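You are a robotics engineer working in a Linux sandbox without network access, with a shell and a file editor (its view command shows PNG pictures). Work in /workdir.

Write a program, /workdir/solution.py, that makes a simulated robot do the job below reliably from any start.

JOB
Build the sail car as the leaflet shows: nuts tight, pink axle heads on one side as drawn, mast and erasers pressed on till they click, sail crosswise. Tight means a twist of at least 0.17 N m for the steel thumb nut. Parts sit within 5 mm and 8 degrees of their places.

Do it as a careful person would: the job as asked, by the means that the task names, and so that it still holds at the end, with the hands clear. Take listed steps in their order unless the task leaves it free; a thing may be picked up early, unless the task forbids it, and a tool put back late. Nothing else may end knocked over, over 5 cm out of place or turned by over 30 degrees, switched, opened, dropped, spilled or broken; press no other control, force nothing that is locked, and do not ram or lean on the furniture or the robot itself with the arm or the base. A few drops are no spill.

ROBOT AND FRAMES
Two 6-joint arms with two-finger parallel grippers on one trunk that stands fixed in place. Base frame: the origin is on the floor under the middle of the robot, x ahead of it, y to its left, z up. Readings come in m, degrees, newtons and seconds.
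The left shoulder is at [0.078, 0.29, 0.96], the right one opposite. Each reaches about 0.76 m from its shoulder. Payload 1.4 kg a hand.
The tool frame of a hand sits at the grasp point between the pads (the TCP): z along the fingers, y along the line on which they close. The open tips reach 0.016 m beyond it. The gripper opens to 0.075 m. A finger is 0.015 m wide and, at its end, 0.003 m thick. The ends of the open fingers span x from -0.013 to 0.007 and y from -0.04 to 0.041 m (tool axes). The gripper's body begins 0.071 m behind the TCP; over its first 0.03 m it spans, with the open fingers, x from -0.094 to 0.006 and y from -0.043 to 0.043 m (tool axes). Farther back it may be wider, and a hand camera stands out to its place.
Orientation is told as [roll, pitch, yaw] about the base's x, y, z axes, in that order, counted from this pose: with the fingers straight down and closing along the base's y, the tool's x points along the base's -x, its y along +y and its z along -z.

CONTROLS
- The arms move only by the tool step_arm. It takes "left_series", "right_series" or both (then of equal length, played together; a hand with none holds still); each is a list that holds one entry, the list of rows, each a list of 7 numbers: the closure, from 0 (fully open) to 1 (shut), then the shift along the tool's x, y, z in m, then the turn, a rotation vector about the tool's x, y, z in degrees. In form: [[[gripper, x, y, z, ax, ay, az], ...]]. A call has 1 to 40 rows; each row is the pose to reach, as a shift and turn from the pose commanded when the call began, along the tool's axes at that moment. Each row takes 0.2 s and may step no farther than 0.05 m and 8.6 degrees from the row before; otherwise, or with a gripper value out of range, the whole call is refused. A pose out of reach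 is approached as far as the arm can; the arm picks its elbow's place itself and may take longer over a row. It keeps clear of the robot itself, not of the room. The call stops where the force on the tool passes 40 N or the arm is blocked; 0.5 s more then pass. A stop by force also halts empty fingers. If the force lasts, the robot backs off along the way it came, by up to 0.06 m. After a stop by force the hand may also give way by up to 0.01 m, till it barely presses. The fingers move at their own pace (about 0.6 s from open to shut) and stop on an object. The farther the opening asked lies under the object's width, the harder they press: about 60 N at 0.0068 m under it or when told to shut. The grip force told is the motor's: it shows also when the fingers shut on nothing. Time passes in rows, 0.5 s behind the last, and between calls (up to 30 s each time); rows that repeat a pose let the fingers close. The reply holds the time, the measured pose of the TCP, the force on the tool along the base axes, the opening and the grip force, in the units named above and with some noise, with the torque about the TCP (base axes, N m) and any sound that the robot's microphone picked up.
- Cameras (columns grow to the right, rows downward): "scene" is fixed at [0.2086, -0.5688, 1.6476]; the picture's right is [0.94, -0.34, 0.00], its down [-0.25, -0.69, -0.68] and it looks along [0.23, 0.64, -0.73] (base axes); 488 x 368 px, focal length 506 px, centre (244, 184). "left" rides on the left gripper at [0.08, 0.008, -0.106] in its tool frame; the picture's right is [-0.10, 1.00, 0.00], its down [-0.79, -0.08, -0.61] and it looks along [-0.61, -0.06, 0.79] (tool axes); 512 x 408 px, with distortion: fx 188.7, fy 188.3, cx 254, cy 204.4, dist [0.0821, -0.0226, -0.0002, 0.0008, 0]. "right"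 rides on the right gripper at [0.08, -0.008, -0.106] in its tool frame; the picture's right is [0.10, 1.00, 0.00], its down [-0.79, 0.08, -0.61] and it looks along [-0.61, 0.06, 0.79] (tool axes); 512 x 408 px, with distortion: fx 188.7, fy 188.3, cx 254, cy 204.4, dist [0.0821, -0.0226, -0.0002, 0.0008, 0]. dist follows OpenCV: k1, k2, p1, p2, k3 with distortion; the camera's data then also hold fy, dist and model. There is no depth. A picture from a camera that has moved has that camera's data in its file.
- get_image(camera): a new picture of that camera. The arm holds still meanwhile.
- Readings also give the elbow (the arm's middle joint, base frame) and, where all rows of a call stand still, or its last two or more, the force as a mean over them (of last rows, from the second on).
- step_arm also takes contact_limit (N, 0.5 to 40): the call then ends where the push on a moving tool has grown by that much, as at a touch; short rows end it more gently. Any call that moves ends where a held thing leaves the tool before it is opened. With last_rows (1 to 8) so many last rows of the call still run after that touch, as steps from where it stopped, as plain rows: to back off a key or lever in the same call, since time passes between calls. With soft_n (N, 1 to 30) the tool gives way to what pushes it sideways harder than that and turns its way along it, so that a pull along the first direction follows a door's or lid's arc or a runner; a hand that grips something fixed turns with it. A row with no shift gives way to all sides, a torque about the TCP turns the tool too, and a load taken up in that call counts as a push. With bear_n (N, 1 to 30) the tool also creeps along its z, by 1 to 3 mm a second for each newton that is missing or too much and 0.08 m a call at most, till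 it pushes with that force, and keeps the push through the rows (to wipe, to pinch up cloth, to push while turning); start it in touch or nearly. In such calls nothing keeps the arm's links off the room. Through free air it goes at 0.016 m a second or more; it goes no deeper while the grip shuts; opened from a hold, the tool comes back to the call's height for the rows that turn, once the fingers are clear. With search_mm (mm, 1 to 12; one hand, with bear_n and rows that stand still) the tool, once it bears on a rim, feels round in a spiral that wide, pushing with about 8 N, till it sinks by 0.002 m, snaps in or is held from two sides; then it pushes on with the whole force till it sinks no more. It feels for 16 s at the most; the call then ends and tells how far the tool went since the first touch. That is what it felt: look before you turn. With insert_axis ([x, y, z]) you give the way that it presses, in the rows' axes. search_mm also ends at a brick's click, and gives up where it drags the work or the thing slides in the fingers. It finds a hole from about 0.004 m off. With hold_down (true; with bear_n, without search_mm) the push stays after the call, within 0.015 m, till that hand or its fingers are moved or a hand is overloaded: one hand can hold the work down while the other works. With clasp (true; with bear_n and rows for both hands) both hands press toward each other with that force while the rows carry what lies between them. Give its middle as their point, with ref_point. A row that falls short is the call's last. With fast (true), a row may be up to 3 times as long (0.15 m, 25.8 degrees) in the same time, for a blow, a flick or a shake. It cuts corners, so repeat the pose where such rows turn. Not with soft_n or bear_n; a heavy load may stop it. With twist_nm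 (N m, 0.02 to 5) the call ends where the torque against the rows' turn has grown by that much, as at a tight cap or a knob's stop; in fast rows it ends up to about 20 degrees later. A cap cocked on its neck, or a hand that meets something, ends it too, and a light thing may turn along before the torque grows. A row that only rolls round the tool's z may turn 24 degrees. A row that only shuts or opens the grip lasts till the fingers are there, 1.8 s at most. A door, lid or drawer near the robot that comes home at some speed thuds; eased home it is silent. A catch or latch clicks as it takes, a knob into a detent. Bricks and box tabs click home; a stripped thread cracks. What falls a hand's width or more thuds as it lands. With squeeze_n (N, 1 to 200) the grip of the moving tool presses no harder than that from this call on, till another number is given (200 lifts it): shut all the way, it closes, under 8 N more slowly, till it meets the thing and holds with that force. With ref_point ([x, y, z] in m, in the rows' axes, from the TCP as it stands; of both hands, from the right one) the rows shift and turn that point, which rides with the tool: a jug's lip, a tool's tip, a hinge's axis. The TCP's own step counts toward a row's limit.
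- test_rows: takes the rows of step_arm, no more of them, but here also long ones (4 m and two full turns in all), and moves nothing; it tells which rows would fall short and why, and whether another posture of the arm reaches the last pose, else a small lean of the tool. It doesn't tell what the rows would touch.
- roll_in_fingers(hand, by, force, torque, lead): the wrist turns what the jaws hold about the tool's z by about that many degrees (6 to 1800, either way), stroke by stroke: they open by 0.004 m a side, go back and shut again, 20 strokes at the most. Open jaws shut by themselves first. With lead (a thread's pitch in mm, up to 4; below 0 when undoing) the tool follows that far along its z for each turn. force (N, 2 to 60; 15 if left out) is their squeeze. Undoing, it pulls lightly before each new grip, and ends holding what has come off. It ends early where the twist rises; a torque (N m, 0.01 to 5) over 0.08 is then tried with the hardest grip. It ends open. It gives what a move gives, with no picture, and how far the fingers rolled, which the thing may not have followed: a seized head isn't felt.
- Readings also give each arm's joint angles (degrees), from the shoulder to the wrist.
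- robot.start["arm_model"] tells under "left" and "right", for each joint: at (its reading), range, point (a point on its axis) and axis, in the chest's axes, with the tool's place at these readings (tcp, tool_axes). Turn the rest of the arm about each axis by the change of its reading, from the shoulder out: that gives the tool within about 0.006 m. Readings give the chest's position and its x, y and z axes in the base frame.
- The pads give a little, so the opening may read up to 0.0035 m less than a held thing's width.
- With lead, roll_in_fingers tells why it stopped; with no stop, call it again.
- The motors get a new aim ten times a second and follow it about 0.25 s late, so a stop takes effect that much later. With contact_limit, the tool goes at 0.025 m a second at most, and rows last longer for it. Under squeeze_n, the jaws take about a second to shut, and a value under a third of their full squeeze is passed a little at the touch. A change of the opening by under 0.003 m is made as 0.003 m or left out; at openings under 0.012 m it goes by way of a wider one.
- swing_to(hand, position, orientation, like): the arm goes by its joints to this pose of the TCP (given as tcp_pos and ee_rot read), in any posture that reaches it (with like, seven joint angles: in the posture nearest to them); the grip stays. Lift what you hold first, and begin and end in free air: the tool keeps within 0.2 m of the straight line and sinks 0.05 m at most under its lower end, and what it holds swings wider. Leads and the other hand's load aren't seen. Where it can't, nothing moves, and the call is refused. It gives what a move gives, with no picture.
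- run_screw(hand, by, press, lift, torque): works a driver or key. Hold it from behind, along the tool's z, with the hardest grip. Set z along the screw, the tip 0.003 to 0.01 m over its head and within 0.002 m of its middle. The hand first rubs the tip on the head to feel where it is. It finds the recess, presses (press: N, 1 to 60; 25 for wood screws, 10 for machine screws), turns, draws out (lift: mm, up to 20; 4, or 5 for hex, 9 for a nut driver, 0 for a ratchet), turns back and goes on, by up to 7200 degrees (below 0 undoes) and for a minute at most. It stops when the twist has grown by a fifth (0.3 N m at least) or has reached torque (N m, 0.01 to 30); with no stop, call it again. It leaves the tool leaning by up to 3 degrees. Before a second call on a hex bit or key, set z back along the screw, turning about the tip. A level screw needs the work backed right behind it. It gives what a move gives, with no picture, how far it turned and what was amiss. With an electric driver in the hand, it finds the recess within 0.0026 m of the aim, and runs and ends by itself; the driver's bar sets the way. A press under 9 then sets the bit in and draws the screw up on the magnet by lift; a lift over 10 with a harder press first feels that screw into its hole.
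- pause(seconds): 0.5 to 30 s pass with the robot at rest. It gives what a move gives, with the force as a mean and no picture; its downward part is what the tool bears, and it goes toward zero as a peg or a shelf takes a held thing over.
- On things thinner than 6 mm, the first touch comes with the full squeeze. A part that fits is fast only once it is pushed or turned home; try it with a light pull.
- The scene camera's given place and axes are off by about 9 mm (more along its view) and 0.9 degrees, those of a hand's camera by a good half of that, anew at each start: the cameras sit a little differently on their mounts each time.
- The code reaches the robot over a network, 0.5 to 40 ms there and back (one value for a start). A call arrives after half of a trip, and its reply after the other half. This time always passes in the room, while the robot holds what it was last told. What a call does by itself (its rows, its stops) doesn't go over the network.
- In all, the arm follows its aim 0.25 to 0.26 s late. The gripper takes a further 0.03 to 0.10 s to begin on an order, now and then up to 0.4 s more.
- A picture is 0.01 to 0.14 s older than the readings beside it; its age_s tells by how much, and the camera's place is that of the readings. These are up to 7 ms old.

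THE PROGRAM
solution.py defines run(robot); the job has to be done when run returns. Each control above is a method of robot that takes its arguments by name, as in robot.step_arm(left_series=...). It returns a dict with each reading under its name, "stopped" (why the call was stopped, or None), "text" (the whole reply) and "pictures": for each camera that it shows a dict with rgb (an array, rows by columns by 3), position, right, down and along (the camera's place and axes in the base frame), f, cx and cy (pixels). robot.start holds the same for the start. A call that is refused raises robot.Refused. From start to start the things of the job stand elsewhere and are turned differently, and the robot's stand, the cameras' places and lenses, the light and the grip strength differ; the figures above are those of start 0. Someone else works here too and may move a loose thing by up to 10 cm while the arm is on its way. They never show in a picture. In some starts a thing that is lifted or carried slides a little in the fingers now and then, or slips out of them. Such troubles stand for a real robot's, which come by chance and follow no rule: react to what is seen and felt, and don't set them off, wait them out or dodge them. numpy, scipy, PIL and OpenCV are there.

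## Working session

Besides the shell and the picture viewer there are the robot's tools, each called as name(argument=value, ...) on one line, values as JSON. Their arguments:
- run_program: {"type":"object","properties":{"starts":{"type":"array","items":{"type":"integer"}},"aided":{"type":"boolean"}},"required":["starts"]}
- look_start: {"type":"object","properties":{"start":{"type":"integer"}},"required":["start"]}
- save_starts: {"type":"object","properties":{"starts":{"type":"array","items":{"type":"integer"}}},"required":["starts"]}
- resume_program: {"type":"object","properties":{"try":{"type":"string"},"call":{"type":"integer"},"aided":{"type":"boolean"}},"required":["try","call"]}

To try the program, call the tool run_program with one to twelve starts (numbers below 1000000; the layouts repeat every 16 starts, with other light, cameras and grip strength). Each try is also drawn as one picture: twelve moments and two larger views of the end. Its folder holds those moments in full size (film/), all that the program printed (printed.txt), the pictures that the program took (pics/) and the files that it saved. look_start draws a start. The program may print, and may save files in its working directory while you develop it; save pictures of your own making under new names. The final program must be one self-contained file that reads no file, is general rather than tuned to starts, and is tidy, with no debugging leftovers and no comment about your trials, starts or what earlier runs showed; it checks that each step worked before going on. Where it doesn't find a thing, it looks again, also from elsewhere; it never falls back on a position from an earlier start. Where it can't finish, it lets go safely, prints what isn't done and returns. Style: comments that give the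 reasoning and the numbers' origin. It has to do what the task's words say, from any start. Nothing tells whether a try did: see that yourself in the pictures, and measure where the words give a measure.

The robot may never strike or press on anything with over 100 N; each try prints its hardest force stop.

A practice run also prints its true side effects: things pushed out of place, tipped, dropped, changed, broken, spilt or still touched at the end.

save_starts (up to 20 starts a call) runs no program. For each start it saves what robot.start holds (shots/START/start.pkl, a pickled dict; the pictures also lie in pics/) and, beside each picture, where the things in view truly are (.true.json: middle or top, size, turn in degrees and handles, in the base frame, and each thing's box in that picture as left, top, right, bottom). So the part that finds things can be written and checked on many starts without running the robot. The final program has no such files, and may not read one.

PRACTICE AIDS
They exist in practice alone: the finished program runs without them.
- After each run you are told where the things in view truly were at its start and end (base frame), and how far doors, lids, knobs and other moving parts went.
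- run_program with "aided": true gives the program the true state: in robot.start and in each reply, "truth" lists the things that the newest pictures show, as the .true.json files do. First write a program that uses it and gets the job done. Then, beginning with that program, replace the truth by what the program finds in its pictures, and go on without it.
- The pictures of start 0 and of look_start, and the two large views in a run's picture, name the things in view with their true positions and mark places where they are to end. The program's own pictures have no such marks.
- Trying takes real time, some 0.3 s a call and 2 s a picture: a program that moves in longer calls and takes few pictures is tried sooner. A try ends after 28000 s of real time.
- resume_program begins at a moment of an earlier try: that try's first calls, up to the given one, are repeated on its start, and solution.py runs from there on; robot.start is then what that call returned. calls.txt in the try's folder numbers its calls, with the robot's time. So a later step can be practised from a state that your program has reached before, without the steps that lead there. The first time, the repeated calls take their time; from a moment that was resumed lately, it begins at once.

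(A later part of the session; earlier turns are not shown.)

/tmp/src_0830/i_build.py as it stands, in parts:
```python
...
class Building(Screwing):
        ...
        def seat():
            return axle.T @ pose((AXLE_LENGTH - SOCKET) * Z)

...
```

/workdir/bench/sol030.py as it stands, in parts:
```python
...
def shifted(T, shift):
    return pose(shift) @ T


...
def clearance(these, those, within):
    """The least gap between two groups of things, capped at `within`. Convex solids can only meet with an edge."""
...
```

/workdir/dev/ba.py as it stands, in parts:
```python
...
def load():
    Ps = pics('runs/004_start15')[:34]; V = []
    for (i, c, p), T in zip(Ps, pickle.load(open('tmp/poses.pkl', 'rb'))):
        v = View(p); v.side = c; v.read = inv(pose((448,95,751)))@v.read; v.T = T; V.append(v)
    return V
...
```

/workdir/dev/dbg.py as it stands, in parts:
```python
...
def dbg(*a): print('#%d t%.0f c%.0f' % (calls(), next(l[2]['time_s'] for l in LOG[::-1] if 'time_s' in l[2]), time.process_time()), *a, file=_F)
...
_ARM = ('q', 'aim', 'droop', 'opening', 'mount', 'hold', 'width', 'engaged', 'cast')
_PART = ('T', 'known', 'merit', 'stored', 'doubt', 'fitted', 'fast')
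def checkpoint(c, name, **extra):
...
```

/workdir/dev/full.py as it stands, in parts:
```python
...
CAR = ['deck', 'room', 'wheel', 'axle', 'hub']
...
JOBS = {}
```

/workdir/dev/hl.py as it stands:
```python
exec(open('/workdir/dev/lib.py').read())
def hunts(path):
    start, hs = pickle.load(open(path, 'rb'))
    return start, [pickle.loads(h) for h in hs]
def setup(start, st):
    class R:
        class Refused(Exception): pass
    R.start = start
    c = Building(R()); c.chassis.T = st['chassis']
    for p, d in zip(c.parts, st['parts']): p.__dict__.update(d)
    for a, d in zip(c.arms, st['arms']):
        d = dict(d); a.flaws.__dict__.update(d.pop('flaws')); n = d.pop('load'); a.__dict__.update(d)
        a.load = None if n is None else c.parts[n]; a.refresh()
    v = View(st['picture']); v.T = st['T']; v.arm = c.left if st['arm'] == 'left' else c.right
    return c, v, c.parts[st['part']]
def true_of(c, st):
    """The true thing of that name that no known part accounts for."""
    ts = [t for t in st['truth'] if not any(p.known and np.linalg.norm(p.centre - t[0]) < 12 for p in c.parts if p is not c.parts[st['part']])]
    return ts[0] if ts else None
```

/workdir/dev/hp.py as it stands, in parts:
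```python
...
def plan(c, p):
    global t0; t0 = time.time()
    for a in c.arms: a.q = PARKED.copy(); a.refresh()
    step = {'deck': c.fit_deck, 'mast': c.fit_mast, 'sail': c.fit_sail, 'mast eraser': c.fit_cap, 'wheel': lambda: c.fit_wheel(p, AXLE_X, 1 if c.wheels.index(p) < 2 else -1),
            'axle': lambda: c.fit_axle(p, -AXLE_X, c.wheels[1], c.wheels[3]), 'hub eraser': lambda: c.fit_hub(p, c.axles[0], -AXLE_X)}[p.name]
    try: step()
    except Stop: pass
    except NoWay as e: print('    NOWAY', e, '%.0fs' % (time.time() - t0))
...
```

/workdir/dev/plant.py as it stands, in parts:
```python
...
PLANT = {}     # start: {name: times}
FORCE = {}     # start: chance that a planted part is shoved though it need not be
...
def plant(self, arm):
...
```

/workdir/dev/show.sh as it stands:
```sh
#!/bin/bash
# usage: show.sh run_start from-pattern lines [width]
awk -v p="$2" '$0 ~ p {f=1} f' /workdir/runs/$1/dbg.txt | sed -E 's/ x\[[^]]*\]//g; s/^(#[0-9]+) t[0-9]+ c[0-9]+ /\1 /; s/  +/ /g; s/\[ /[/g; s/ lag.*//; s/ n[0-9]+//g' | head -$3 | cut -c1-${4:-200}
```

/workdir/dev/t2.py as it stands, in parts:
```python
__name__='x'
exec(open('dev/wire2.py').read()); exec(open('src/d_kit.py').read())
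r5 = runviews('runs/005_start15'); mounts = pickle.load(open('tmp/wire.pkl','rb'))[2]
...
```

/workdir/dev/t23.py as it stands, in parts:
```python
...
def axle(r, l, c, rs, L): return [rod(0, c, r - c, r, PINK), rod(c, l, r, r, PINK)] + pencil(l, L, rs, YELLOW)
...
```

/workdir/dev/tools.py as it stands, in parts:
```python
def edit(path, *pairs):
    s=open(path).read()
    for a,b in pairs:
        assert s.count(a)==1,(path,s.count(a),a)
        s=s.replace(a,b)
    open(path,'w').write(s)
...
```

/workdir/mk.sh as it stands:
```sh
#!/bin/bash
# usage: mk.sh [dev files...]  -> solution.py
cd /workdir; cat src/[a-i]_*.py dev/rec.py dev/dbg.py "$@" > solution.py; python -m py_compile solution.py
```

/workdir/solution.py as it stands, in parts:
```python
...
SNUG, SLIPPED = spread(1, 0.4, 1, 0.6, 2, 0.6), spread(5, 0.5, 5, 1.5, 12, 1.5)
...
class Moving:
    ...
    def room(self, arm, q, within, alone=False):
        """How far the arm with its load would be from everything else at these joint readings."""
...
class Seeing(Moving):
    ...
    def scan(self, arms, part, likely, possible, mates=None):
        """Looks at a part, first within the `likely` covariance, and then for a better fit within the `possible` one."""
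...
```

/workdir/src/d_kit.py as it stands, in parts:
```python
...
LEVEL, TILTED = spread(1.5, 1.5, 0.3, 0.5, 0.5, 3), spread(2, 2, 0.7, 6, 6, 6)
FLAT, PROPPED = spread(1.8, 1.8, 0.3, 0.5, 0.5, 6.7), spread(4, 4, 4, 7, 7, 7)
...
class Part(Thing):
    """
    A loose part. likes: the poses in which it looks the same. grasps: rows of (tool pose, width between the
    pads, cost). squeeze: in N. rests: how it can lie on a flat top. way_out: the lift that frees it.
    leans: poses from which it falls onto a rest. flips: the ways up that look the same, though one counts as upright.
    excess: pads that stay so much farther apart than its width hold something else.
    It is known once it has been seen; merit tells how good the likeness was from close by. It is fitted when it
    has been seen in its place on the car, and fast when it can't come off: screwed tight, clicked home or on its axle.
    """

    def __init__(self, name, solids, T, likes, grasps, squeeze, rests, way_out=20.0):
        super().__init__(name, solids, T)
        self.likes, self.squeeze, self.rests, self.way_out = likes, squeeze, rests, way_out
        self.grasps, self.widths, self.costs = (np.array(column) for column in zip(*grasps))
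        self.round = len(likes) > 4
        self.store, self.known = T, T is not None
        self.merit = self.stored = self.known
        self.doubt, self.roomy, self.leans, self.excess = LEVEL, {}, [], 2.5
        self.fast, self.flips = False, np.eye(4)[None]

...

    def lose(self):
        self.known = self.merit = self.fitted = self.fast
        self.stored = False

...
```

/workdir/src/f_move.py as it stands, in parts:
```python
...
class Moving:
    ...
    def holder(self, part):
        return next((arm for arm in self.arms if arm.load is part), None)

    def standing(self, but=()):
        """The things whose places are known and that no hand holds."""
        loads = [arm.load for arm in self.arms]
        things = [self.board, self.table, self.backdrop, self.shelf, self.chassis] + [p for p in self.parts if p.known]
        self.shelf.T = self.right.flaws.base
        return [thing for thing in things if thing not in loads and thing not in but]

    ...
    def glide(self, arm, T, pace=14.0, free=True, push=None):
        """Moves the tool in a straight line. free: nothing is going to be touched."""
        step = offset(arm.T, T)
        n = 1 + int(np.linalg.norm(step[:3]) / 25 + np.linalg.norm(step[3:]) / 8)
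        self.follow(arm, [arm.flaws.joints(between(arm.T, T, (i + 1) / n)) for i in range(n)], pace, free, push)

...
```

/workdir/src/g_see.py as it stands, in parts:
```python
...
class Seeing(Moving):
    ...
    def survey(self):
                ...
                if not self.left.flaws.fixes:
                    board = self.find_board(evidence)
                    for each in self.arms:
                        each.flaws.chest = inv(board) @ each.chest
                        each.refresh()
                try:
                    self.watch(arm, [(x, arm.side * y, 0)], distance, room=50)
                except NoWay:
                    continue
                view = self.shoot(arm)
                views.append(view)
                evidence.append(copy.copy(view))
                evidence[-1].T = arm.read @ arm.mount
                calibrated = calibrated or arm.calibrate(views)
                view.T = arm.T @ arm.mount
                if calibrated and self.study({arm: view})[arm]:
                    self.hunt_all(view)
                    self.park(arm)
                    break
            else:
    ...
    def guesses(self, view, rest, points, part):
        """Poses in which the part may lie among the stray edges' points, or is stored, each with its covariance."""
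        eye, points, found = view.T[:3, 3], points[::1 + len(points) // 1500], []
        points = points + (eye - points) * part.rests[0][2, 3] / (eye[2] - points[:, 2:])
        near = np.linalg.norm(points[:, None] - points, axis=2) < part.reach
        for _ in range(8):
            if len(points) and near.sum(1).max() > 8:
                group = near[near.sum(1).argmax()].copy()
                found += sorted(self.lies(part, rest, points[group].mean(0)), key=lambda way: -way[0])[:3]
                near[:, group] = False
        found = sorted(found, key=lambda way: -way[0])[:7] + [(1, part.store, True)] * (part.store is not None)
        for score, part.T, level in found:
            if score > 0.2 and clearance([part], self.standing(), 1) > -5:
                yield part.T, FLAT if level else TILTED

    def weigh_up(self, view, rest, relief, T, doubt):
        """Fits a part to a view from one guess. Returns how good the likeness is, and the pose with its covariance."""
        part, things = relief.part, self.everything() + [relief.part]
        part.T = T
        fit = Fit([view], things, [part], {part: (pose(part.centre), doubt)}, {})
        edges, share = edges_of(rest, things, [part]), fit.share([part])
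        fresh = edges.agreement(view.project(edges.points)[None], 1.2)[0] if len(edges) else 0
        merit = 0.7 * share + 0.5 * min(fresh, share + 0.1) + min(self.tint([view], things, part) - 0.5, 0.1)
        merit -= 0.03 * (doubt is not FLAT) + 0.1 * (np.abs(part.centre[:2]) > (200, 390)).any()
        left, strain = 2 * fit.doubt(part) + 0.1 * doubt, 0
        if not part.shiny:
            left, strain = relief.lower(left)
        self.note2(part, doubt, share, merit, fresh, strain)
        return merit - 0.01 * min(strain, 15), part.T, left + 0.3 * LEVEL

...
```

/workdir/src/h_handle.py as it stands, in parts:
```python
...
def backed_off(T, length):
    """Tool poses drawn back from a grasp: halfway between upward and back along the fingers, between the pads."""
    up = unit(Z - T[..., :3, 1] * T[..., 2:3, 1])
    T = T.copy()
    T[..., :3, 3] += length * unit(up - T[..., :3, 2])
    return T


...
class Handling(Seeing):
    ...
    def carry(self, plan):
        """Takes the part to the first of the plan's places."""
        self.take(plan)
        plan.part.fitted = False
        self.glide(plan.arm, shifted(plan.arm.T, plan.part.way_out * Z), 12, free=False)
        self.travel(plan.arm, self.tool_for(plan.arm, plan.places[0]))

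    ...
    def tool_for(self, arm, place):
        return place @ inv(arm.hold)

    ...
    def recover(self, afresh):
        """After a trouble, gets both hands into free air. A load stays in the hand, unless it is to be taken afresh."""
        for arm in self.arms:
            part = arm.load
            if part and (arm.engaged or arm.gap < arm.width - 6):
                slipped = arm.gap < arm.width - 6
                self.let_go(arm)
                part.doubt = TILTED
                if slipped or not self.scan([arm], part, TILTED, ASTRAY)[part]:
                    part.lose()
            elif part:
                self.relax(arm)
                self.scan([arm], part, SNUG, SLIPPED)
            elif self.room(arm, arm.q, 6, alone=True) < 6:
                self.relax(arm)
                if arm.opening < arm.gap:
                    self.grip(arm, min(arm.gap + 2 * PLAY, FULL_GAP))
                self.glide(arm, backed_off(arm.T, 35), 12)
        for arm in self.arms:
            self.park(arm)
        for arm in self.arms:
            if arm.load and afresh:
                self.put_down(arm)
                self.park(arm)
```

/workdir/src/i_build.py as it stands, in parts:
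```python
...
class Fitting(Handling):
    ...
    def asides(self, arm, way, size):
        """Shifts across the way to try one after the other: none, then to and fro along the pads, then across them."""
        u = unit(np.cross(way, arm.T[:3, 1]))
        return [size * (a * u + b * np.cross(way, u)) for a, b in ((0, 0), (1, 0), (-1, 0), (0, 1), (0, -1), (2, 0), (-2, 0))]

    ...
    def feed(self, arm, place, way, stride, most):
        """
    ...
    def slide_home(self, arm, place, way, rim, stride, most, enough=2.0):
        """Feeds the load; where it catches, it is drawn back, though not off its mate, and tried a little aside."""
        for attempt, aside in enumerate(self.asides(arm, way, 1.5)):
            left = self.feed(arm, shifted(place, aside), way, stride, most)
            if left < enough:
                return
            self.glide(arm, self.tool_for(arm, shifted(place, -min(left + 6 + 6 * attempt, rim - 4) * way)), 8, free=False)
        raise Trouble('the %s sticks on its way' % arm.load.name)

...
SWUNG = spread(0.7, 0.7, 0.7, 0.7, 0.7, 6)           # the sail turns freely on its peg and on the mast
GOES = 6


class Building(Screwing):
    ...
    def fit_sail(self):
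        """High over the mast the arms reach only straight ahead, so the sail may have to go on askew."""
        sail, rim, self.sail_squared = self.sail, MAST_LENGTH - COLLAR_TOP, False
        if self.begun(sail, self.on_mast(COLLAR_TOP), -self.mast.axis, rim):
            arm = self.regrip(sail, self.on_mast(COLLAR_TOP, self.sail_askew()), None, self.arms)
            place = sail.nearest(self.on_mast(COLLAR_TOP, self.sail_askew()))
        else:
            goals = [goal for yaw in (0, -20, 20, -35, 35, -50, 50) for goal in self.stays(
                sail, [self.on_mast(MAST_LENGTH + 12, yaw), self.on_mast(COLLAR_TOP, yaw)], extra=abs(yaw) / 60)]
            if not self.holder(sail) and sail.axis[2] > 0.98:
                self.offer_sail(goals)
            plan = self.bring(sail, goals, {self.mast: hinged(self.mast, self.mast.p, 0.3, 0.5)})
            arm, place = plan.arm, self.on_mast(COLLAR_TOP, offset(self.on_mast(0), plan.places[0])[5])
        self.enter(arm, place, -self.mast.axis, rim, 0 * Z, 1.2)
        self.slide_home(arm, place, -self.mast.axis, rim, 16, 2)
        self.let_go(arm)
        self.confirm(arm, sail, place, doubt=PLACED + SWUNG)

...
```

```bash
cd /workdir; dev/show.sh 031_start215 "sticks on its way" 200 150 | grep -v "hunt sail False\| L[0-9]* [lr] [0-9.]*$" | head -14; python - <<'E'
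import pickle,numpy as np
np.set_printoptions(precision=1,suppress=True,linewidth=160)
log=pickle.load(open('/workdir/runs/031_start213/log.pkl','rb'))
n=0
for name,k,o in log:
    if name in('step_arm','swing_to'):
        n+=1
        if 113<=n<=121 or 128<=n<=137 or 156<=n<=161:
            print(n,name,len(k.get('right_series',[[]])[0]),(np.array(o['right_tcp_pos'])*1000-[448,45,751]),np.array(o['right_ee_rot']),np.array(o['right_joint angles']),np.array(o['right_force']),o['stopped'], 'last row', np.array(k['right_series'][0][-1][1:])*[1e3,1e3,1e3,1,1,1] if 'right_series' in k else '')
E
```

```text
#296 !!! Trouble the sail sticks on its way _ti2<slide_home<fit_sail<attempt<go<_build
#297 TRUTH sail [104 1 150] y-139.0 t180
#297 === STEP 14 the sail go 1
#299 grip left 32.5 gap 32.2
#301 L51 l 0.00 | sail 0.38/0.00 t0.65 p[101.9 2.3 116.6] z[0.01 0. 1. ] E[0 1 39]
#301 L52 l 0.00 | sail 0.36/0.00 t0.65 p[101.9 2.3 116.6] z[0.01 0. 1. ] E[0 1 39]
#373 !!! Trouble the sail is nowhere to be seen _ti2<seek<_seek<attempt<go<_build
#374 TRUTH sail [102 1 115] y-140.0 t180
#374 SKIPPED the sail
#374 === STEP 16 the mast eraser go 0
#375 TAKE mast eraser right cost 16.3 z src [-0. 0. -1.] dst [0.94 -0.34 -0. ] at [102.3 0.2 152.3] g [-10. 0. 17.6] q [47. 62. 68. -38. 157. 3.]
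#377 L77 r 0.73 | mast eraser 0.70/0.70 t0.90 p[-31.1 -91.1 8.4] z[-0.96 0.29 0. ] E[2 -1 0]
#377 L78 r 0.73 | mast eraser 0.67/0.00 t0.90 p[-31.1 -91.1 8.4] z[-0.96 0.29 0. ] E[2 -1 0]
#379 home [0.7 -0.9 0.7] [0. -0.1 0.1]
113 step_arm 3 [ 23.6 -91.1  30.4] [-1.8 -3.9 62.2] [ 34.1  63.9   0.   51.7  60.1  89.8 -28.1] [ 0.2 -0.5  2.3] None last row [ 1.7  1.5  3.6 -0.3  0.5 -0.1]
114 step_arm 3 [ 22.9 -92.4  29.2] [-1.7 -3.8 61.9] [ 34.   63.8   0.   52.2  59.8  89.8 -27.9] [-0.4  0.3  1.4] None last row [ 3.8  1.9  0.7 -0.4  0.8  0. ]
115 step_arm 3 [ 22.9 -92.5  29.1] [-1.8 -3.7 62. ] [ 34.   63.8   0.   52.3  59.8  89.9 -28. ] [-1.1 -0.5  1.5] None last row [-0.4  0.3 -0.1  0.1 -0.1 -0.2]
116 step_arm 3 [ 23.8 -91.6  28. ] [-2.1 -4.2 62. ] [ 34.   63.5   0.   53.1  58.7  89.9 -28. ] [3.4 1.2 2.2] None last row [ 1.6  1.5  1.4 -0.2  0.4 -0.1]
117 step_arm 3 [ 25.7 -91.4  28.6] [-2.3 -4.4 62. ] [ 33.9  63.7   0.   52.6  58.8  90.  -28. ] [1.8 1.1 0.7] None last row [-10.9  -8.2  -7.8   1.6  -3.1   0.3]
118 step_arm 7 [ 23.2 -93.8  59.8] [-1.9 -3.6 62. ] [ 33.9  61.8   0.   49.1  65.   90.  -28. ] [ 1.2  0.4 -0.1] None last row [ -3.4  -2.5 -38.6   0.3  -0.4   0. ]
119 step_arm 13 [-141.  -344.6  245.1] [-0.1 -4.5  0.1] [  0.2   0.1   0.  100.2  75.1  90.1   0. ] [1.9 0.5 0.6] None last row [ 287.4   20.3 -203.     2.7    0.7   62.2]
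120 step_arm 12 [ 18.1 -96.4  63.1] [-1.3 -7.7 62. ] [ 33.1  55.2   0.   60.6  56.9  87.4 -28.6] [-2.7 -1.4  0. ] None last row [-142.5  251.4  197.    -5.7   -3.4  -62.7]
121 step_arm 6 [ 17.8 -96.3  42.1] [-1.4 -7.7 62.1] [ 33.2  56.5   0.   63.   53.1  87.5 -28.7] [-0.9 -0.5  1.1] None last row [ 4.4  0.2 22.1  0.2  0.5  0.1]
128 step_arm 0 [ 86.1 -13.2 258.3] [-165.5  -82.7 -144.7] [ 29.1  30.1   0.  114.8 -62.5  69.5   0.8] [-0.6  0.6  0.7] None last row 
129 step_arm 12 [ 116.6 -207.5   94.8] [-19.2 -59.4 100.8] [  2.   47.7   0.   80.9  28.9  31.4 -75.1] [-0.7 -0.8  0. ] None last row [ 149.3 -143.9 -148.3  -32.5   31.7  -14.2]
130 step_arm 1 [ 116.5 -207.5   94.8] [-19.  -59.4 100.7] [  2.   47.7   0.   80.9  29.   31.4 -75.1] [-1.9  0.5 -0.9] None last row [0. 0. 0. 0. 0. 0.]
131 step_arm 7 [ 110.6 -225.5  120.9] [-18.1 -59.4  99.9] [ -0.2  45.    0.   78.8  37.6  30.7 -79. ] [-0.4  0.7 -1.4] None last row [-21.3  -3.4 -32.8   0.1  -0.1  -0.4]
132 step_arm 8 [ 110.7 -225.5  121. ] [-18.2 -59.4  99.9] [ -0.2  45.    0.   78.8  37.6  30.7 -79. ] [-0.1 -0.1 -0.3] None last row [0. 0. 0. 0. 0. 0.]
133 step_arm 17 [-138.8 -344.4  246.3] [-0.1 -5.   0.1] [ 0.2  0.1  0.  99.9 75.  90.1  0.1] [0.6 0.5 0.8] None last row [ -69.3  216.  -202.8   40.9   52.5   78.2]
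134 step_arm 11 [  90.1 -303.5  174.9] [ 22.9 -20.7 -51.7] [ 1.6 25.7  0.  89.3 34.6 91.7 48.6] [-1.4 -0.3 -0.9] None last row [-226.1   42.7   92.4   -9.9  -24.5   46.6]
135 step_arm 8 [ 115.5 -262.8  131.7] [ 22.5  -0.9 -73.8] [ 3.1 38.   0.  80.1 39.8 85.8 77.6] [-2.4 -0.1 -0.3] None last row [32.  26.8 49.   4.8 10.3 27.8]
136 step_arm 9 [ 123.7 -229.7   68.9] [  0.6  24.5 -94.7] [ 0.8 61.5  0.  55.8 59.6 65.7 96.2] [-3.9  0.2  0.7] None last row [28.3 -9.1 64.8 17.1 20.4 25.8]
137 step_arm 6 [ 123.4 -226.4   48.2] [  0.4  24.5 -94.9] [ 1.2 63.1  0.  57.5 56.2 65.7 96.8] [ 0.2 -0.7  1. ] None last row [-3.5 -1.6 23.   0.2  0.4 -0.2]
156 step_arm 6 [ 107.  -174.7   53.5] [ 14.8 -22.4  30.7] [ 13.9  58.8   0.   57.8  46.   69.4 -16.6] [-0.2 -0.8  1.2] None last row [ 7.3 -1.8 19.4  0.2  0.7  0.1]
157 step_arm 3 [ 105.8 -173.2   48.6] [ 15.  -21.7  30.7] [ 14.1  59.8   0.   56.9  46.6  69.5 -16.5] [ 0.2 -0.4  1.9] None last row [ 1.4  0.6  2.7 -0.1  0.3  0. ]
158 step_arm 3 [ 105.8 -173.3   49.1] [ 15.  -21.7  30.7] [ 14.   59.8   0.   56.8  46.8  69.5 -16.6] [-3.8 -1.7  0.2] None last row [-1.  -0.1 -1.7  0.1 -0.1 -0. ]
159 step_arm 3 [ 107.1 -173.1   50.1] [ 15.  -21.8  30.7] [ 14.1  60.1   0.   56.1  47.2  69.5 -16.6] [-3.2 -1.5  1.1] None last row [-0.7 -0.1 -1.1  0.1 -0.1 -0. ]
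160 step_arm 3 [ 107.6 -173.    51.1] [ 14.6 -22.   30.5] [ 14.2  59.6   0.   56.7  46.5  69.9 -16.1] [-1.9 -0.9 -0.4] None last row [-3.1 -0.3 -2.3  0.2 -0.4 -0.2]
161 step_arm 1 [ 106.9 -171.6   56.6] [ 15.1 -22.   30.5] [ 14.2  59.3   0.   56.1  47.5  69.4 -16.1] [-1.  -0.6  0.9] None last row [0. 0. 0. 0. 0. 0.]
```

```bash
cd /workdir; python - <<'E'
import sys; sys.path.insert(0,'dev')
from tools import *
edit('src/d_kit.py',('''    has been seen in its place on the car, and fast when it can't come off: screwed tight, clicked home or on its axle.
''','''    has been seen in its place on the car, and fast when it can't come off: screwed tight, clicked home or on its axle.
    store: its pose in its holder. seat: its pose on the car, once it has been on its way there.
'''),("self.store, self.known = T, T is not None","self.store, self.seat, self.known = T, None, T is not None"),
('''    def lose(self):
''','''    def in_line(self):
        """Whether it is on the axis of its seat, where its mate may be carrying it."""
        return self.seat is not None and np.linalg.norm(np.cross(self.centre - self.seat[:3, 3], self.seat[:3, 2])) < 6

    def lose(self):
'''))
edit('src/g_see.py',("or is stored, each with its covariance.","or in its store or seat, each with its covariance."),
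('''        found = sorted(found, key=lambda way: -way[0])[:7] + [(1, part.store, True)] * (part.store is not None)
        for score, part.T, level in found:
            if score > 0.2 and clearance([part], self.standing(), 1) > -5:
                yield part.T, FLAT if level else TILTED
''','''        found = sorted(found, key=lambda way: -way[0])[:7] + [(1, part.store, True)] * (part.store is not None)
        for score, part.T, level in found:
            if score > 0.2 and clearance([part], self.standing(), 1) > -5:
                yield part.T, FLAT if level else TILTED
        if part.seat is not None:
            yield part.seat, PROPPED
'''),("        if not part.shiny:\n            left, strain","        if not part.shiny and not part.in_line():\n            left, strain"))
edit('src/h_handle.py',('''                    continue
                self.carry(plan)
''','''                    continue
                part.seat = plan.places[-1]
                self.carry(plan)
'''))
edit('src/i_build.py',('''        for attempt, aside in enumerate(self.asides(arm, way, 1.5)):
            left = self.feed(arm, shifted(place, aside), way, stride, most)
            if left < enough:
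                return
            self.glide(arm, self.tool_for(arm, shifted(place, -min(left + 6 + 6 * attempt, rim - 4) * way)), 8, free=False)
''','''        left = 0
        for attempt, aside in enumerate(self.asides(arm, way, 1.5)):
            if attempt:
                self.glide(arm, self.tool_for(arm, shifted(place, -min(left + 6 * attempt, rim - 4) * way)), 8, free=False)
            left = self.feed(arm, shifted(place, aside), way, stride, most)
            if left < enough:
                return
'''),("self.slide_home(arm, place, -self.mast.axis, rim, 16, 2)\n","self.slide_home(arm, place, -self.mast.axis, rim, 16, 2, 8)     # let go, it slides down the rest\n"),
("GOES = 6\n","GOES = 9\n"))
edit('dev/dbg.py',("_PART = ('T', 'known', 'merit', 'stored', 'doubt', 'fitted', 'fast')","_PART = ('T', 'known', 'merit', 'stored', 'doubt', 'fitted', 'fast', 'seat')"))
E
python - <<'E'
import pickle
st,hs=pickle.load(open('/workdir/bench/hunts/c215.pkl','rb'))
print([ (i,pickle.loads(h)['call']) for i,h in enumerate(hs)])
E
```

```text
[(0, 34), (1, 114), (2, 117), (3, 126), (4, 128), (5, 137), (6, 139), (7, 147), (8, 176), (9, 178), (10, 203), (11, 205), (12, 214)]
```

```bash
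cd /workdir; cat > dev/job2.py <<'E'
for s in range(217, 300):
    PLANT[s], JOBS[s] = ({'deck': 1, 'wheel': 3, 'axle': 1, 'hub eraser': 3}, CAR) if s % 2 else ({'nut': 3, 'mast': 2, 'mast eraser': 2}, ['deck', 'rear nut', 'room', 'the mast', 'sail'])
    FORCE[s] = 0.4
E
./mk.sh dev/full.py dev/drops.py dev/plant.py dev/job2.py
```

```text
(no output)
```

run_program(starts=[217,218,219,220], aided=true)

```text
start 217: the program ran to its end; ended at 1325 s after 595 calls; force stops 0; side effects: none; picture: runs/032_start217/film.png
truly, at the start (base frame, m): yellow axle pencil middle [0.378, 0.285, 0.768], turned -13.0 degrees; blue car wheel middle [0.498, 0.235, 0.776], turned 0.0 degrees; blue car wheel middle [0.473, -0.145, 0.776], turned 0.0 degrees; yellow axle pencil middle [0.618, 0.285, 0.768], turned -13.0 degrees; blue car wheel middle [0.498, 0.315, 0.776], turned 0.0 degrees; blue car wheel middle [0.473, -0.225, 0.776], turned 0.0 degrees; green car deck middle [0.383, -0.21, 0.763], turned 0.0 degrees; striped card sail middle [0.618, -0.23, 0.788], turned -90.0 degrees; white hub eraser middle [0.548, -0.145, 0.759], turned 90.0 degrees; white hub eraser middle [0.548, -0.225, 0.759], turned 90.0 degrees; steel thumb nut middle [0.361, 0.129, 0.758], turned -85.0 degrees; steel thumb nut middle [0.373, 0.01, 0.758], turned 128.0 degrees; purple mast pencil middle [0.618, -0.125, 0.832], turned -90.0 degrees; orange mast eraser middle [0.643, -0.022, 0.759], turned 156.0 degrees; car chassis middle [0.515, 0.045, 0.784], turned -90.0 degrees; sail car kit board middle [0.498, 0.045, 0.759], turned -90.0 degrees
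truly, at the end (base frame, m): yellow axle pencil middle [0.44, 0.04, 0.777], turned 0.0 degrees; blue car wheel middle [0.556, 0.091, 0.777], turned -90.0 degrees; blue car wheel middle [0.556, -0.002, 0.776], turned 0.0 degrees; yellow axle pencil middle [0.556, 0.037, 0.777], turned -180.0 degrees; blue car wheel middle [0.44, 0.091, 0.776], turned 0.0 degrees; blue car wheel middle [0.44, -0.003, 0.776], turned 0.0 degrees; green car deck middle [0.498, 0.044, 0.787], turned -90.0 degrees; striped card sail middle [0.618, -0.229, 0.788], turned -90.0 degrees; white hub eraser middle [0.556, -0.035, 0.777], turned 0.0 degrees; white hub eraser middle [0.44, -0.033, 0.777], turned 180.0 degrees; steel thumb nut middle [0.361, 0.129, 0.758], turned -85.0 degrees; steel thumb nut middle [0.373, 0.01, 0.758], turned 128.0 degrees; purple mast pencil middle [0.618, -0.125, 0.832], turned -90.0 degrees; orange mast eraser middle [0.502, -0.054, 0.759], turned -150.0 degrees; car chassis middle [0.516, 0.045, 0.784], turned -90.0 degrees; sail car kit board middle [0.498, 0.045, 0.759], turned -90.0 degrees
At the deck: planted.
brought deck
At the left front wheel: planted.
brought wheel
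At the left front wheel: planted.
brought wheel
At the left front wheel: planted.
brought wheel
At the rear axle: planted.
brought axle
At the rear hub eraser: planted.
brought hub eraser
At the rear hub eraser: planted.
brought hub eraser
At the rear hub eraser: planted.
brought hub eraser
END, skipped: []

start 218: the program ran to its end; ended at 934 s after 443 calls; force stops 0; side effects: none; picture: runs/032_start218/film.png
truly, at the start (base frame, m): yellow axle pencil middle [0.378, 0.285, 0.768], turned -12.0 degrees; blue car wheel middle [0.498, 0.235, 0.776], turned 0.0 degrees; blue car wheel middle [0.473, -0.145, 0.776], turned 0.0 degrees; yellow axle pencil middle [0.618, 0.285, 0.768], turned -12.0 degrees; blue car wheel middle [0.498, 0.315, 0.776], turned 0.0 degrees; blue car wheel middle [0.473, -0.225, 0.776], turned 0.0 degrees; green car deck middle [0.383, -0.21, 0.763], turned 0.0 degrees; striped card sail middle [0.618, -0.23, 0.788], turned -90.0 degrees; white hub eraser middle [0.548, -0.145, 0.759], turned 90.0 degrees; white hub eraser middle [0.548, -0.225, 0.759], turned 90.0 degrees; steel thumb nut middle [0.373, 0.15, 0.758], turned 90.0 degrees; steel thumb nut middle [0.36, 0.045, 0.758], turned -147.0 degrees; purple mast pencil middle [0.618, -0.125, 0.832], turned -90.0 degrees; orange mast eraser middle [0.573, 0.122, 0.759], turned -32.0 degrees; car chassis middle [0.515, 0.045, 0.784], turned -90.0 degrees; sail car kit board middle [0.498, 0.045, 0.759], turned -90.0 degrees
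truly, at the end (base frame, m): yellow axle pencil middle [0.378, 0.285, 0.768], turned -13.0 degrees; blue car wheel middle [0.498, 0.235, 0.776], turned 0.0 degrees; blue car wheel middle [0.473, -0.145, 0.776], turned 0.0 degrees; yellow axle pencil middle [0.618, 0.285, 0.768], turned -13.0 degrees; blue car wheel middle [0.498, 0.315, 0.776], turned 0.0 degrees; blue car wheel middle [0.473, -0.225, 0.776], turned 0.0 degrees; green car deck middle [0.499, 0.046, 0.787], turned -90.0 degrees; striped card sail middle [0.602, 0.045, 0.866], turned -91.0 degrees; white hub eraser middle [0.548, -0.145, 0.759], turned 90.0 degrees; white hub eraser middle [0.548, -0.225, 0.759], turned 90.0 degrees; steel thumb nut middle [0.373, 0.15, 0.758], turned 90.0 degrees; steel thumb nut middle [0.47, 0.045, 0.798], turned -47.0 degrees; purple mast pencil middle [0.601, 0.045, 0.849], turned -132.0 degrees; orange mast eraser middle [0.601, 0.045, 0.923], turned 109.0 degrees; car chassis middle [0.516, 0.045, 0.784], turned -90.0 degrees; sail car kit board middle [0.498, 0.045, 0.759], turned -90.0 degrees
At the rear nut: planted.
brought nut
At the rear nut: planted.
brought nut
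At the rear nut: planted.
brought nut
At the mast: planted.
brought mast
At the mast: planted.
brought mast
At the mast eraser: planted.
brought mast eraser
At the mast eraser: planted.
brought mast eraser
END, skipped: []

start 219: the program ran to its end; ended at 1055 s after 529 calls; force stops 0; side effects: none; picture: runs/032_start219/film.png
truly, at the start (base frame, m): yellow axle pencil middle [0.378, 0.235, 0.768], turned -12.0 degrees; blue car wheel middle [0.498, 0.185, 0.776], turned 0.0 degrees; blue car wheel middle [0.473, -0.195, 0.776], turned 0.0 degrees; yellow axle pencil middle [0.618, 0.235, 0.768], turned -12.0 degrees; blue car wheel middle [0.498, 0.265, 0.776], turned 0.0 degrees; blue car wheel middle [0.473, -0.275, 0.776], turned 0.0 degrees; green car deck middle [0.383, -0.26, 0.763], turned 0.0 degrees; striped card sail middle [0.618, -0.28, 0.788], turned -90.0 degrees; white hub eraser middle [0.548, -0.195, 0.759], turned 90.0 degrees; white hub eraser middle [0.548, -0.275, 0.759], turned 90.0 degrees; steel thumb nut middle [0.362, 0.02, 0.758], turned -104.0 degrees; steel thumb nut middle [0.373, -0.12, 0.758], turned 90.0 degrees; purple mast pencil middle [0.618, -0.175, 0.832], turned -90.0 degrees; orange mast eraser middle [0.521, -0.071, 0.759], turned -7.0 degrees; car chassis middle [0.515, -0.005, 0.784], turned -90.0 degrees; sail car kit board middle [0.498, -0.005, 0.759], turned -90.0 degrees
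truly, at the end (base frame, m): yellow axle pencil middle [0.441, -0.011, 0.777], turned -1.0 degrees; blue car wheel middle [0.557, 0.041, 0.776], turned 180.0 degrees; blue car wheel middle [0.557, -0.053, 0.777], turned 0.0 degrees; yellow axle pencil middle [0.556, -0.01, 0.777], turned 179.0 degrees; blue car wheel middle [0.441, 0.042, 0.776], turned -1.0 degrees; blue car wheel middle [0.441, -0.053, 0.776], turned 180.0 degrees; green car deck middle [0.499, -0.006, 0.787], turned -90.0 degrees; striped card sail middle [0.618, -0.28, 0.788], turned -90.0 degrees; white hub eraser middle [0.556, -0.083, 0.777], turned 0.0 degrees; white hub eraser middle [0.44, -0.084, 0.777], turned 179.0 degrees; steel thumb nut middle [0.362, 0.02, 0.758], turned -104.0 degrees; steel thumb nut middle [0.373, -0.12, 0.758], turned 90.0 degrees; purple mast pencil middle [0.618, -0.175, 0.832], turned -90.0 degrees; orange mast eraser middle [0.366, -0.054, 0.759], turned 120.0 degrees; car chassis middle [0.516, -0.005, 0.784], turned -91.0 degrees; sail car kit board middle [0.498, -0.005, 0.759], turned -90.0 degrees
At the deck: planted.
brought deck
At the left front wheel: planted.
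brought wheel
At the left front wheel: planted.
brought wheel
At the left front wheel: planted.
brought wheel
At the rear axle: planted.
brought axle
At the rear hub eraser: planted.
brought hub eraser
At the rear hub eraser: planted.
brought hub eraser
At the rear hub eraser: planted.
brought hub eraser
END, skipped: []

start 220: the program ran to its end; ended at 779 s after 335 calls; force stops 0; side effects: car mast is still touched; picture: runs/032_start220/film.png
truly, at the start (base frame, m): yellow axle pencil middle [0.378, 0.335, 0.768], turned -12.0 degrees; blue car wheel middle [0.498, 0.285, 0.776], turned 0.0 degrees; blue car wheel middle [0.473, -0.095, 0.776], turned 0.0 degrees; yellow axle pencil middle [0.618, 0.335, 0.768], turned -12.0 degrees; blue car wheel middle [0.498, 0.365, 0.776], turned 0.0 degrees; blue car wheel middle [0.473, -0.175, 0.776], turned 0.0 degrees; green car deck middle [0.383, -0.16, 0.763], turned 0.0 degrees; striped card sail middle [0.618, -0.18, 0.788], turned -90.0 degrees; white hub eraser middle [0.548, -0.095, 0.759], turned 90.0 degrees; white hub eraser middle [0.548, -0.175, 0.759], turned 90.0 degrees; steel thumb nut middle [0.377, 0.123, 0.758], turned -107.0 degrees; steel thumb nut middle [0.357, 0.022, 0.758], turned -77.0 degrees; purple mast pencil middle [0.618, -0.075, 0.832], turned -90.0 degrees; orange mast eraser middle [0.582, -0.053, 0.759], turned 90.0 degrees; car chassis middle [0.515, 0.095, 0.784], turned -90.0 degrees; sail car kit board middle [0.498, 0.095, 0.759], turned -90.0 degrees
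truly, at the end (base frame, m): yellow axle pencil middle [0.378, 0.335, 0.768], turned -13.0 degrees; blue car wheel middle [0.498, 0.285, 0.776], turned 0.0 degrees; blue car wheel middle [0.473, -0.095, 0.776], turned 0.0 degrees; yellow axle pencil middle [0.618, 0.335, 0.768], turned -13.0 degrees; blue car wheel middle [0.498, 0.365, 0.776], turned 0.0 degrees; blue car wheel middle [0.473, -0.175, 0.776], turned 0.0 degrees; green car deck middle [0.497, 0.096, 0.787], turned 89.0 degrees; striped card sail middle [0.618, -0.18, 0.788], turned -90.0 degrees; white hub eraser middle [0.548, -0.095, 0.759], turned 90.0 degrees; white hub eraser middle [0.548, -0.175, 0.759], turned 90.0 degrees; steel thumb nut middle [0.574, 0.201, 0.758], turned -31.0 degrees; steel thumb nut middle [0.47, 0.096, 0.798], turned -43.0 degrees; purple mast pencil middle [0.674, -0.021, 0.773], turned -153.0 degrees; orange mast eraser middle [0.582, -0.053, 0.759], turned 90.0 degrees; car chassis middle [0.515, 0.095, 0.784], turned -91.0 degrees; sail car kit board middle [0.498, 0.095, 0.759], turned -90.0 degrees
At the rear nut: planted.
At the rear nut: stopped in row 5 (left hand): the held thing left the tool; the commanded pose is now the measured one.
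At the rear nut: stopped in row 15 (left hand): the held thing left the tool; the commanded pose is now the measured one.
At the rear nut: no way to take the nut to its place.
At the rear nut: planted.
brought nut
At the rear nut: planted.
brought nut
At the mast: planted.
At the mast: no free way for the right hand.
At the mast: no free way for the right hand.
At the mast: no free way for the right hand.
At the mast: no free way for the right hand.
SKIPPED the mast
END, skipped: ['the mast', 'the mast eraser', 'the sail', 'the sail crosswise']
```

```bash
cd /workdir; for s in 217 218 219 220; do cp runs/032_start$s/hunts.pkl bench/hunts/d$s.pkl; grep -E "SHOVE" -A1 runs/032_start$s/dbg.txt | sed -E 's/^(#[0-9]+) t[0-9]+ c[0-9]+ /\1 /; s/  +/ /g; s/\[ /[/g' | grep "SHOVE" | cut -c1-60 | paste - - ; done;  grep -E "DROPPED|TRUTH|FOUND|SHOV|BROUGHT|!!! |TAKE|said" runs/032_start220/dbg.txt | sed -E 's/^(#[0-9]+) t[0-9]+ c[0-9]+ /\1 /; s/  +/ /g; s/\[ /[/g; s/ \| (eraser|chassis|board|leaflet).*//; s/_ti2<//' | grep -v "planted\|no place from\|TAKE mast eraser" | awk '/DROPPED nut/{f=1} f' | cut -c1-165 | head -60
```

```text
#37 SHOVE deck [-109.9 -148.1 4.3]	#44 SHOVED True [19.4 4.3 -0.1]
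#189 SHOVE wheel [21.8 134.8 25.4]	#194 SHOVED True [1.3 20.1 0.2]
#322 SHOVE axle [-122.6 213.5 17.3]	#330 SHOVED True [-6.1 20.5 -0.8]
#439 SHOVE hub eraser [23.8 -291.2 8.3]	#444 SHOVED True [5.4 -19.5 0. ]
#471 SHOVE hub eraser [100.5 -260.8 8.3]	#471 SHOVED False [0. 0. 0.]
#508 SHOVE hub eraser [25.3 -118.1 8.3]	#513 SHOVED True [-11.6 -16.1 0. ]
#76 SHOVE nut [-24.5 -103.9 7.1]	#82 SHOVED True [-19.6 -0.1 0. ]
#105 SHOVE nut [33.9 109.3 7.1]	#111 SHOVED True [-20. 0. 0.]
#404 SHOVE mast eraser [-42.3 88. 8.7]	#412 SHOVED True [-19. 0. -0.2]
#33 SHOVE deck [-112.4 -83.3 13.9]	#39 SHOVED True [-18.4 0.7 -0.1]
#104 SHOVE wheel [54.5 121.5 11.6]	#109 SHOVED True [-6.3 19.3 -0.1]
#128 SHOVE nut [-54.2 -50.5 7. ]	#133 SHOVED True [-59.7 -0.5 0.1]
#140 SHOVE nut [-58.9 -50.3 7.2]	#140 SHOVED False [0. 0. 0.]
#52 DROPPED nut force
#53 TRUTH nut [76 106 7] y-31.0 t0
#58 FOUND nut [75.4 106.3 7.1] [-0. 0. 1.]
#58 TAKE nut left cost 0.4 z src [-0. 0. -1.] dst [0. 0. -1.] at [-28. 0.4 53. ] g [1. 0. 11.5] q [21. 54. 64. 62. 89. 61.]
#66 said ['stopped in row 5 (left hand): the held thing left the tool; the commanded pose is now the measured one']
#67 !!! Slip stopped in row 5 (left hand): the held thing left the tool; the commanded pose is now the measured one send<_send<follow<travel<carry
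#68 TRUTH nut [76 106 7] y-31.0 t0 | nut [-127 -72 7] y-55.0 t0
#75 FOUND nut [-127.1 -72.1 7. ] [0. 0. 1.]
#75 TAKE nut left cost 0.4 z src [-0. -0. -1.] dst [0. 0. -1.] at [-28. 0.4 53. ] g [1. 0. 11.5] q [21. 54. 64. 63. 89. 61.]
#83 said ['stopped in row 15 (left hand): the held thing left the tool; the commanded pose is now the measured one']
#84 !!! Slip stopped in row 15 (left hand): the held thing left the tool; the commanded pose is now the measured one send<_send<follow<travel<carry
#85 TRUTH nut [76 106 7] y-31.0 t0 | nut [-54 -51 11] y32.0 t156
#128 FOUND nut [-54.2 -50.5 7. ] [0. -0. 1.]
#128 SHOVE nut [-54.2 -50.5 7. ]
#133 SHOVED True [-59.7 -0.5 0.1]
#134 TRUTH nut [76 106 7] y-31.0 t0 | nut [-60 -50 11] y7.0 t159
#140 FOUND nut [-58.9 -50.3 7.2] [0.05 -0.17 -0.98]
#140 SHOVE nut [-58.9 -50.3 7.2]
#140 SHOVED False [0. 0. 0.]
#141 TRUTH nut [76 106 7] y-31.0 t0 | nut [-60 -50 11] y7.0 t159
#141 !!! NoWay no way to take the nut to its place bring<_bring<hook_in<fit_nut<attempt
#142 TRUTH nut [76 106 7] y-31.0 t0 | nut [-60 -50 11] y7.0 t159
#155 FOUND nut [-59.6 -50.2 7. ] [-0.05 0.12 0.99]
#155 TAKE nut left cost 6.2 z src [-0.01 0.05 -1. ] dst [0.06 0.16 -0.98] at [-110. -90. 7.] g [3.3 0. 15.1] q [51. 58. 67. 60. 98. -60.]
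#174 TAKE nut left cost 0.5 z src [0.02 -0.01 -1. ] dst [0. 0. -1.] at [-28. 0.4 53. ] g [1. 0. 11.5] q [32. 52. 67. 61. 90. -69.]
#187 DROPPED nut 
#188 TRUTH nut [76 106 7] y-31.0 t0 | nut [30 64 11] y-36.0 t160
#193 FOUND nut [31.7 63.9 7.2] [0.17 -0.09 -0.98]
#193 TAKE nut left cost 10.0 z src [0.5 -0.51 -0.7 ] dst [0.59 0.34 -0.73] at [-120. 80. 13.] g [6.9 0. -12.6] q [49. 35. 139. -4. 132. -106.]
#213 FOUND nut [-117.9 68.5 11.8] [0.87 0.49 -0. ]
#213 TAKE nut left cost 4.5 z src [-0.37 -0.21 -0.91] dst [0.31 -0.85 -0.42] at [-28. 0.5 53. ] g [-8.2 0. 6.9] q [11. 34. 125. -27. 39. -35.]
#221 BROUGHT nut goes 1
#225 DROPPED nut 
#226 TRUTH nut [76 106 7] y-31.0 t0 | nut [-135 -68 7] y-1.0 t0
#229 FOUND nut [-134.9 -67.9 7.1] [0. -0. 1.]
#229 TAKE nut left cost 0.4 z src [-0. 0. -1.] dst [0. 0. -1.] at [-28.1 0.8 53. ] g [1. 0. 11.5] q [32. 52. 67. 61. 90. -69.]
#238 BROUGHT nut goes 1
#272 said ['stopped in row 11 (left hand): the held thing left the tool; the commanded pose is now the measured one']
#273 !!! Slip stopped in row 11 (left hand): the held thing left the tool; the commanded pose is now the measured one send<_send<sweep<g<run_down
#284 TRUTH nut [76 106 7] y-31.0 t0 | nut [-28 1 47] y-43.0 t0
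#285 TRUTH eraser [84 -148 8] y90.0 t90
#285 TAKE mast left cost 7.7 z src [0.75 -0.43 -0.5 ] dst [0.3 -0.81 -0.5 ] at [102.5 0.4 17.1] g [-3.4 0. 81.1] q [10. 50. 77. 12. 41. -42.]
#304 DROPPED mast 
#305 TRUTH pencil [179 -115 0] y-152.0 t95
#314 FOUND mast [178.9 -115.9 0.1] [0.44 -0.89 -0.07]
#314 TAKE mast right cost 15.7 z src [0.66 0.21 -0.72] dst [-0.07 0.11 -0.99] at [-49.5 -230.1 9. ] g [12.1 0. 74.1] q [25. 47. 89. 45. 83. 81.]
#325 !!! NoWay no free way for the right hand route<travel<carry<_carry<go_round
#326 TRUTH pencil [178 -115 25] y-153.0 t94
#328 !!! NoWay no free way for the right hand route<travel<put_down<bring<_bring
#329 TRUTH pencil [177 -116 22] y-153.0 t94
#330 !!! NoWay no free way for the right hand route<travel<put_down<recover<attempt
#331 TRUTH pencil [176 -116 22] y-153.0 t94
#332 !!! NoWay no free way for the right hand route<travel<put_down<bring<_bring
#333 TRUTH pencil [176 -115 22] y-153.0 t93
#335 !!! NoWay no free way for the right hand route<travel<put_down<recover<_build
```

```bash
cd /workdir; python - <<'E'
import sys; sys.path.insert(0,'dev')
from tools import *
edit('src/h_handle.py',('''                self.scan([arm], part, SNUG, SLIPPED)
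            elif self.room''','''                self.scan([arm], part, SNUG, SLIPPED)
                if self.room(arm, arm.q, 2, alone=True) < 2:
                    self.glide(arm, backed_off(arm.T, 35), 12, free=False)
            elif self.room'''))
E
cat mkfinal.sh; ./mkfinal.sh; wc solution.py; python -m pyflakes solution.py 2>&1 | head; awk 'length>135' solution.py | wc -l; cp solution.py bench/final033.py; rm -rf bench/src033; cp -r src bench/src033
```

```text
#!/bin/bash
# The final program: src without the two logging hooks.
cd /workdir; cat src/[a-i]_*.py | python -c "
import sys,re
s=sys.stdin.read()
s=re.sub(r'\n\n    def note2?\(self, \*arguments\):\n        pass','',s)
s=re.sub(r'\n *self\.note2?\(.*','',s)
assert 'note' not in s
open('solution.py','w').write(s)"
python -m py_compile solution.py; wc solution.py
  2918  21086 160766 solution.py
  2918  21086 160766 solution.py
python3.13: No module named pyflakes
0
```

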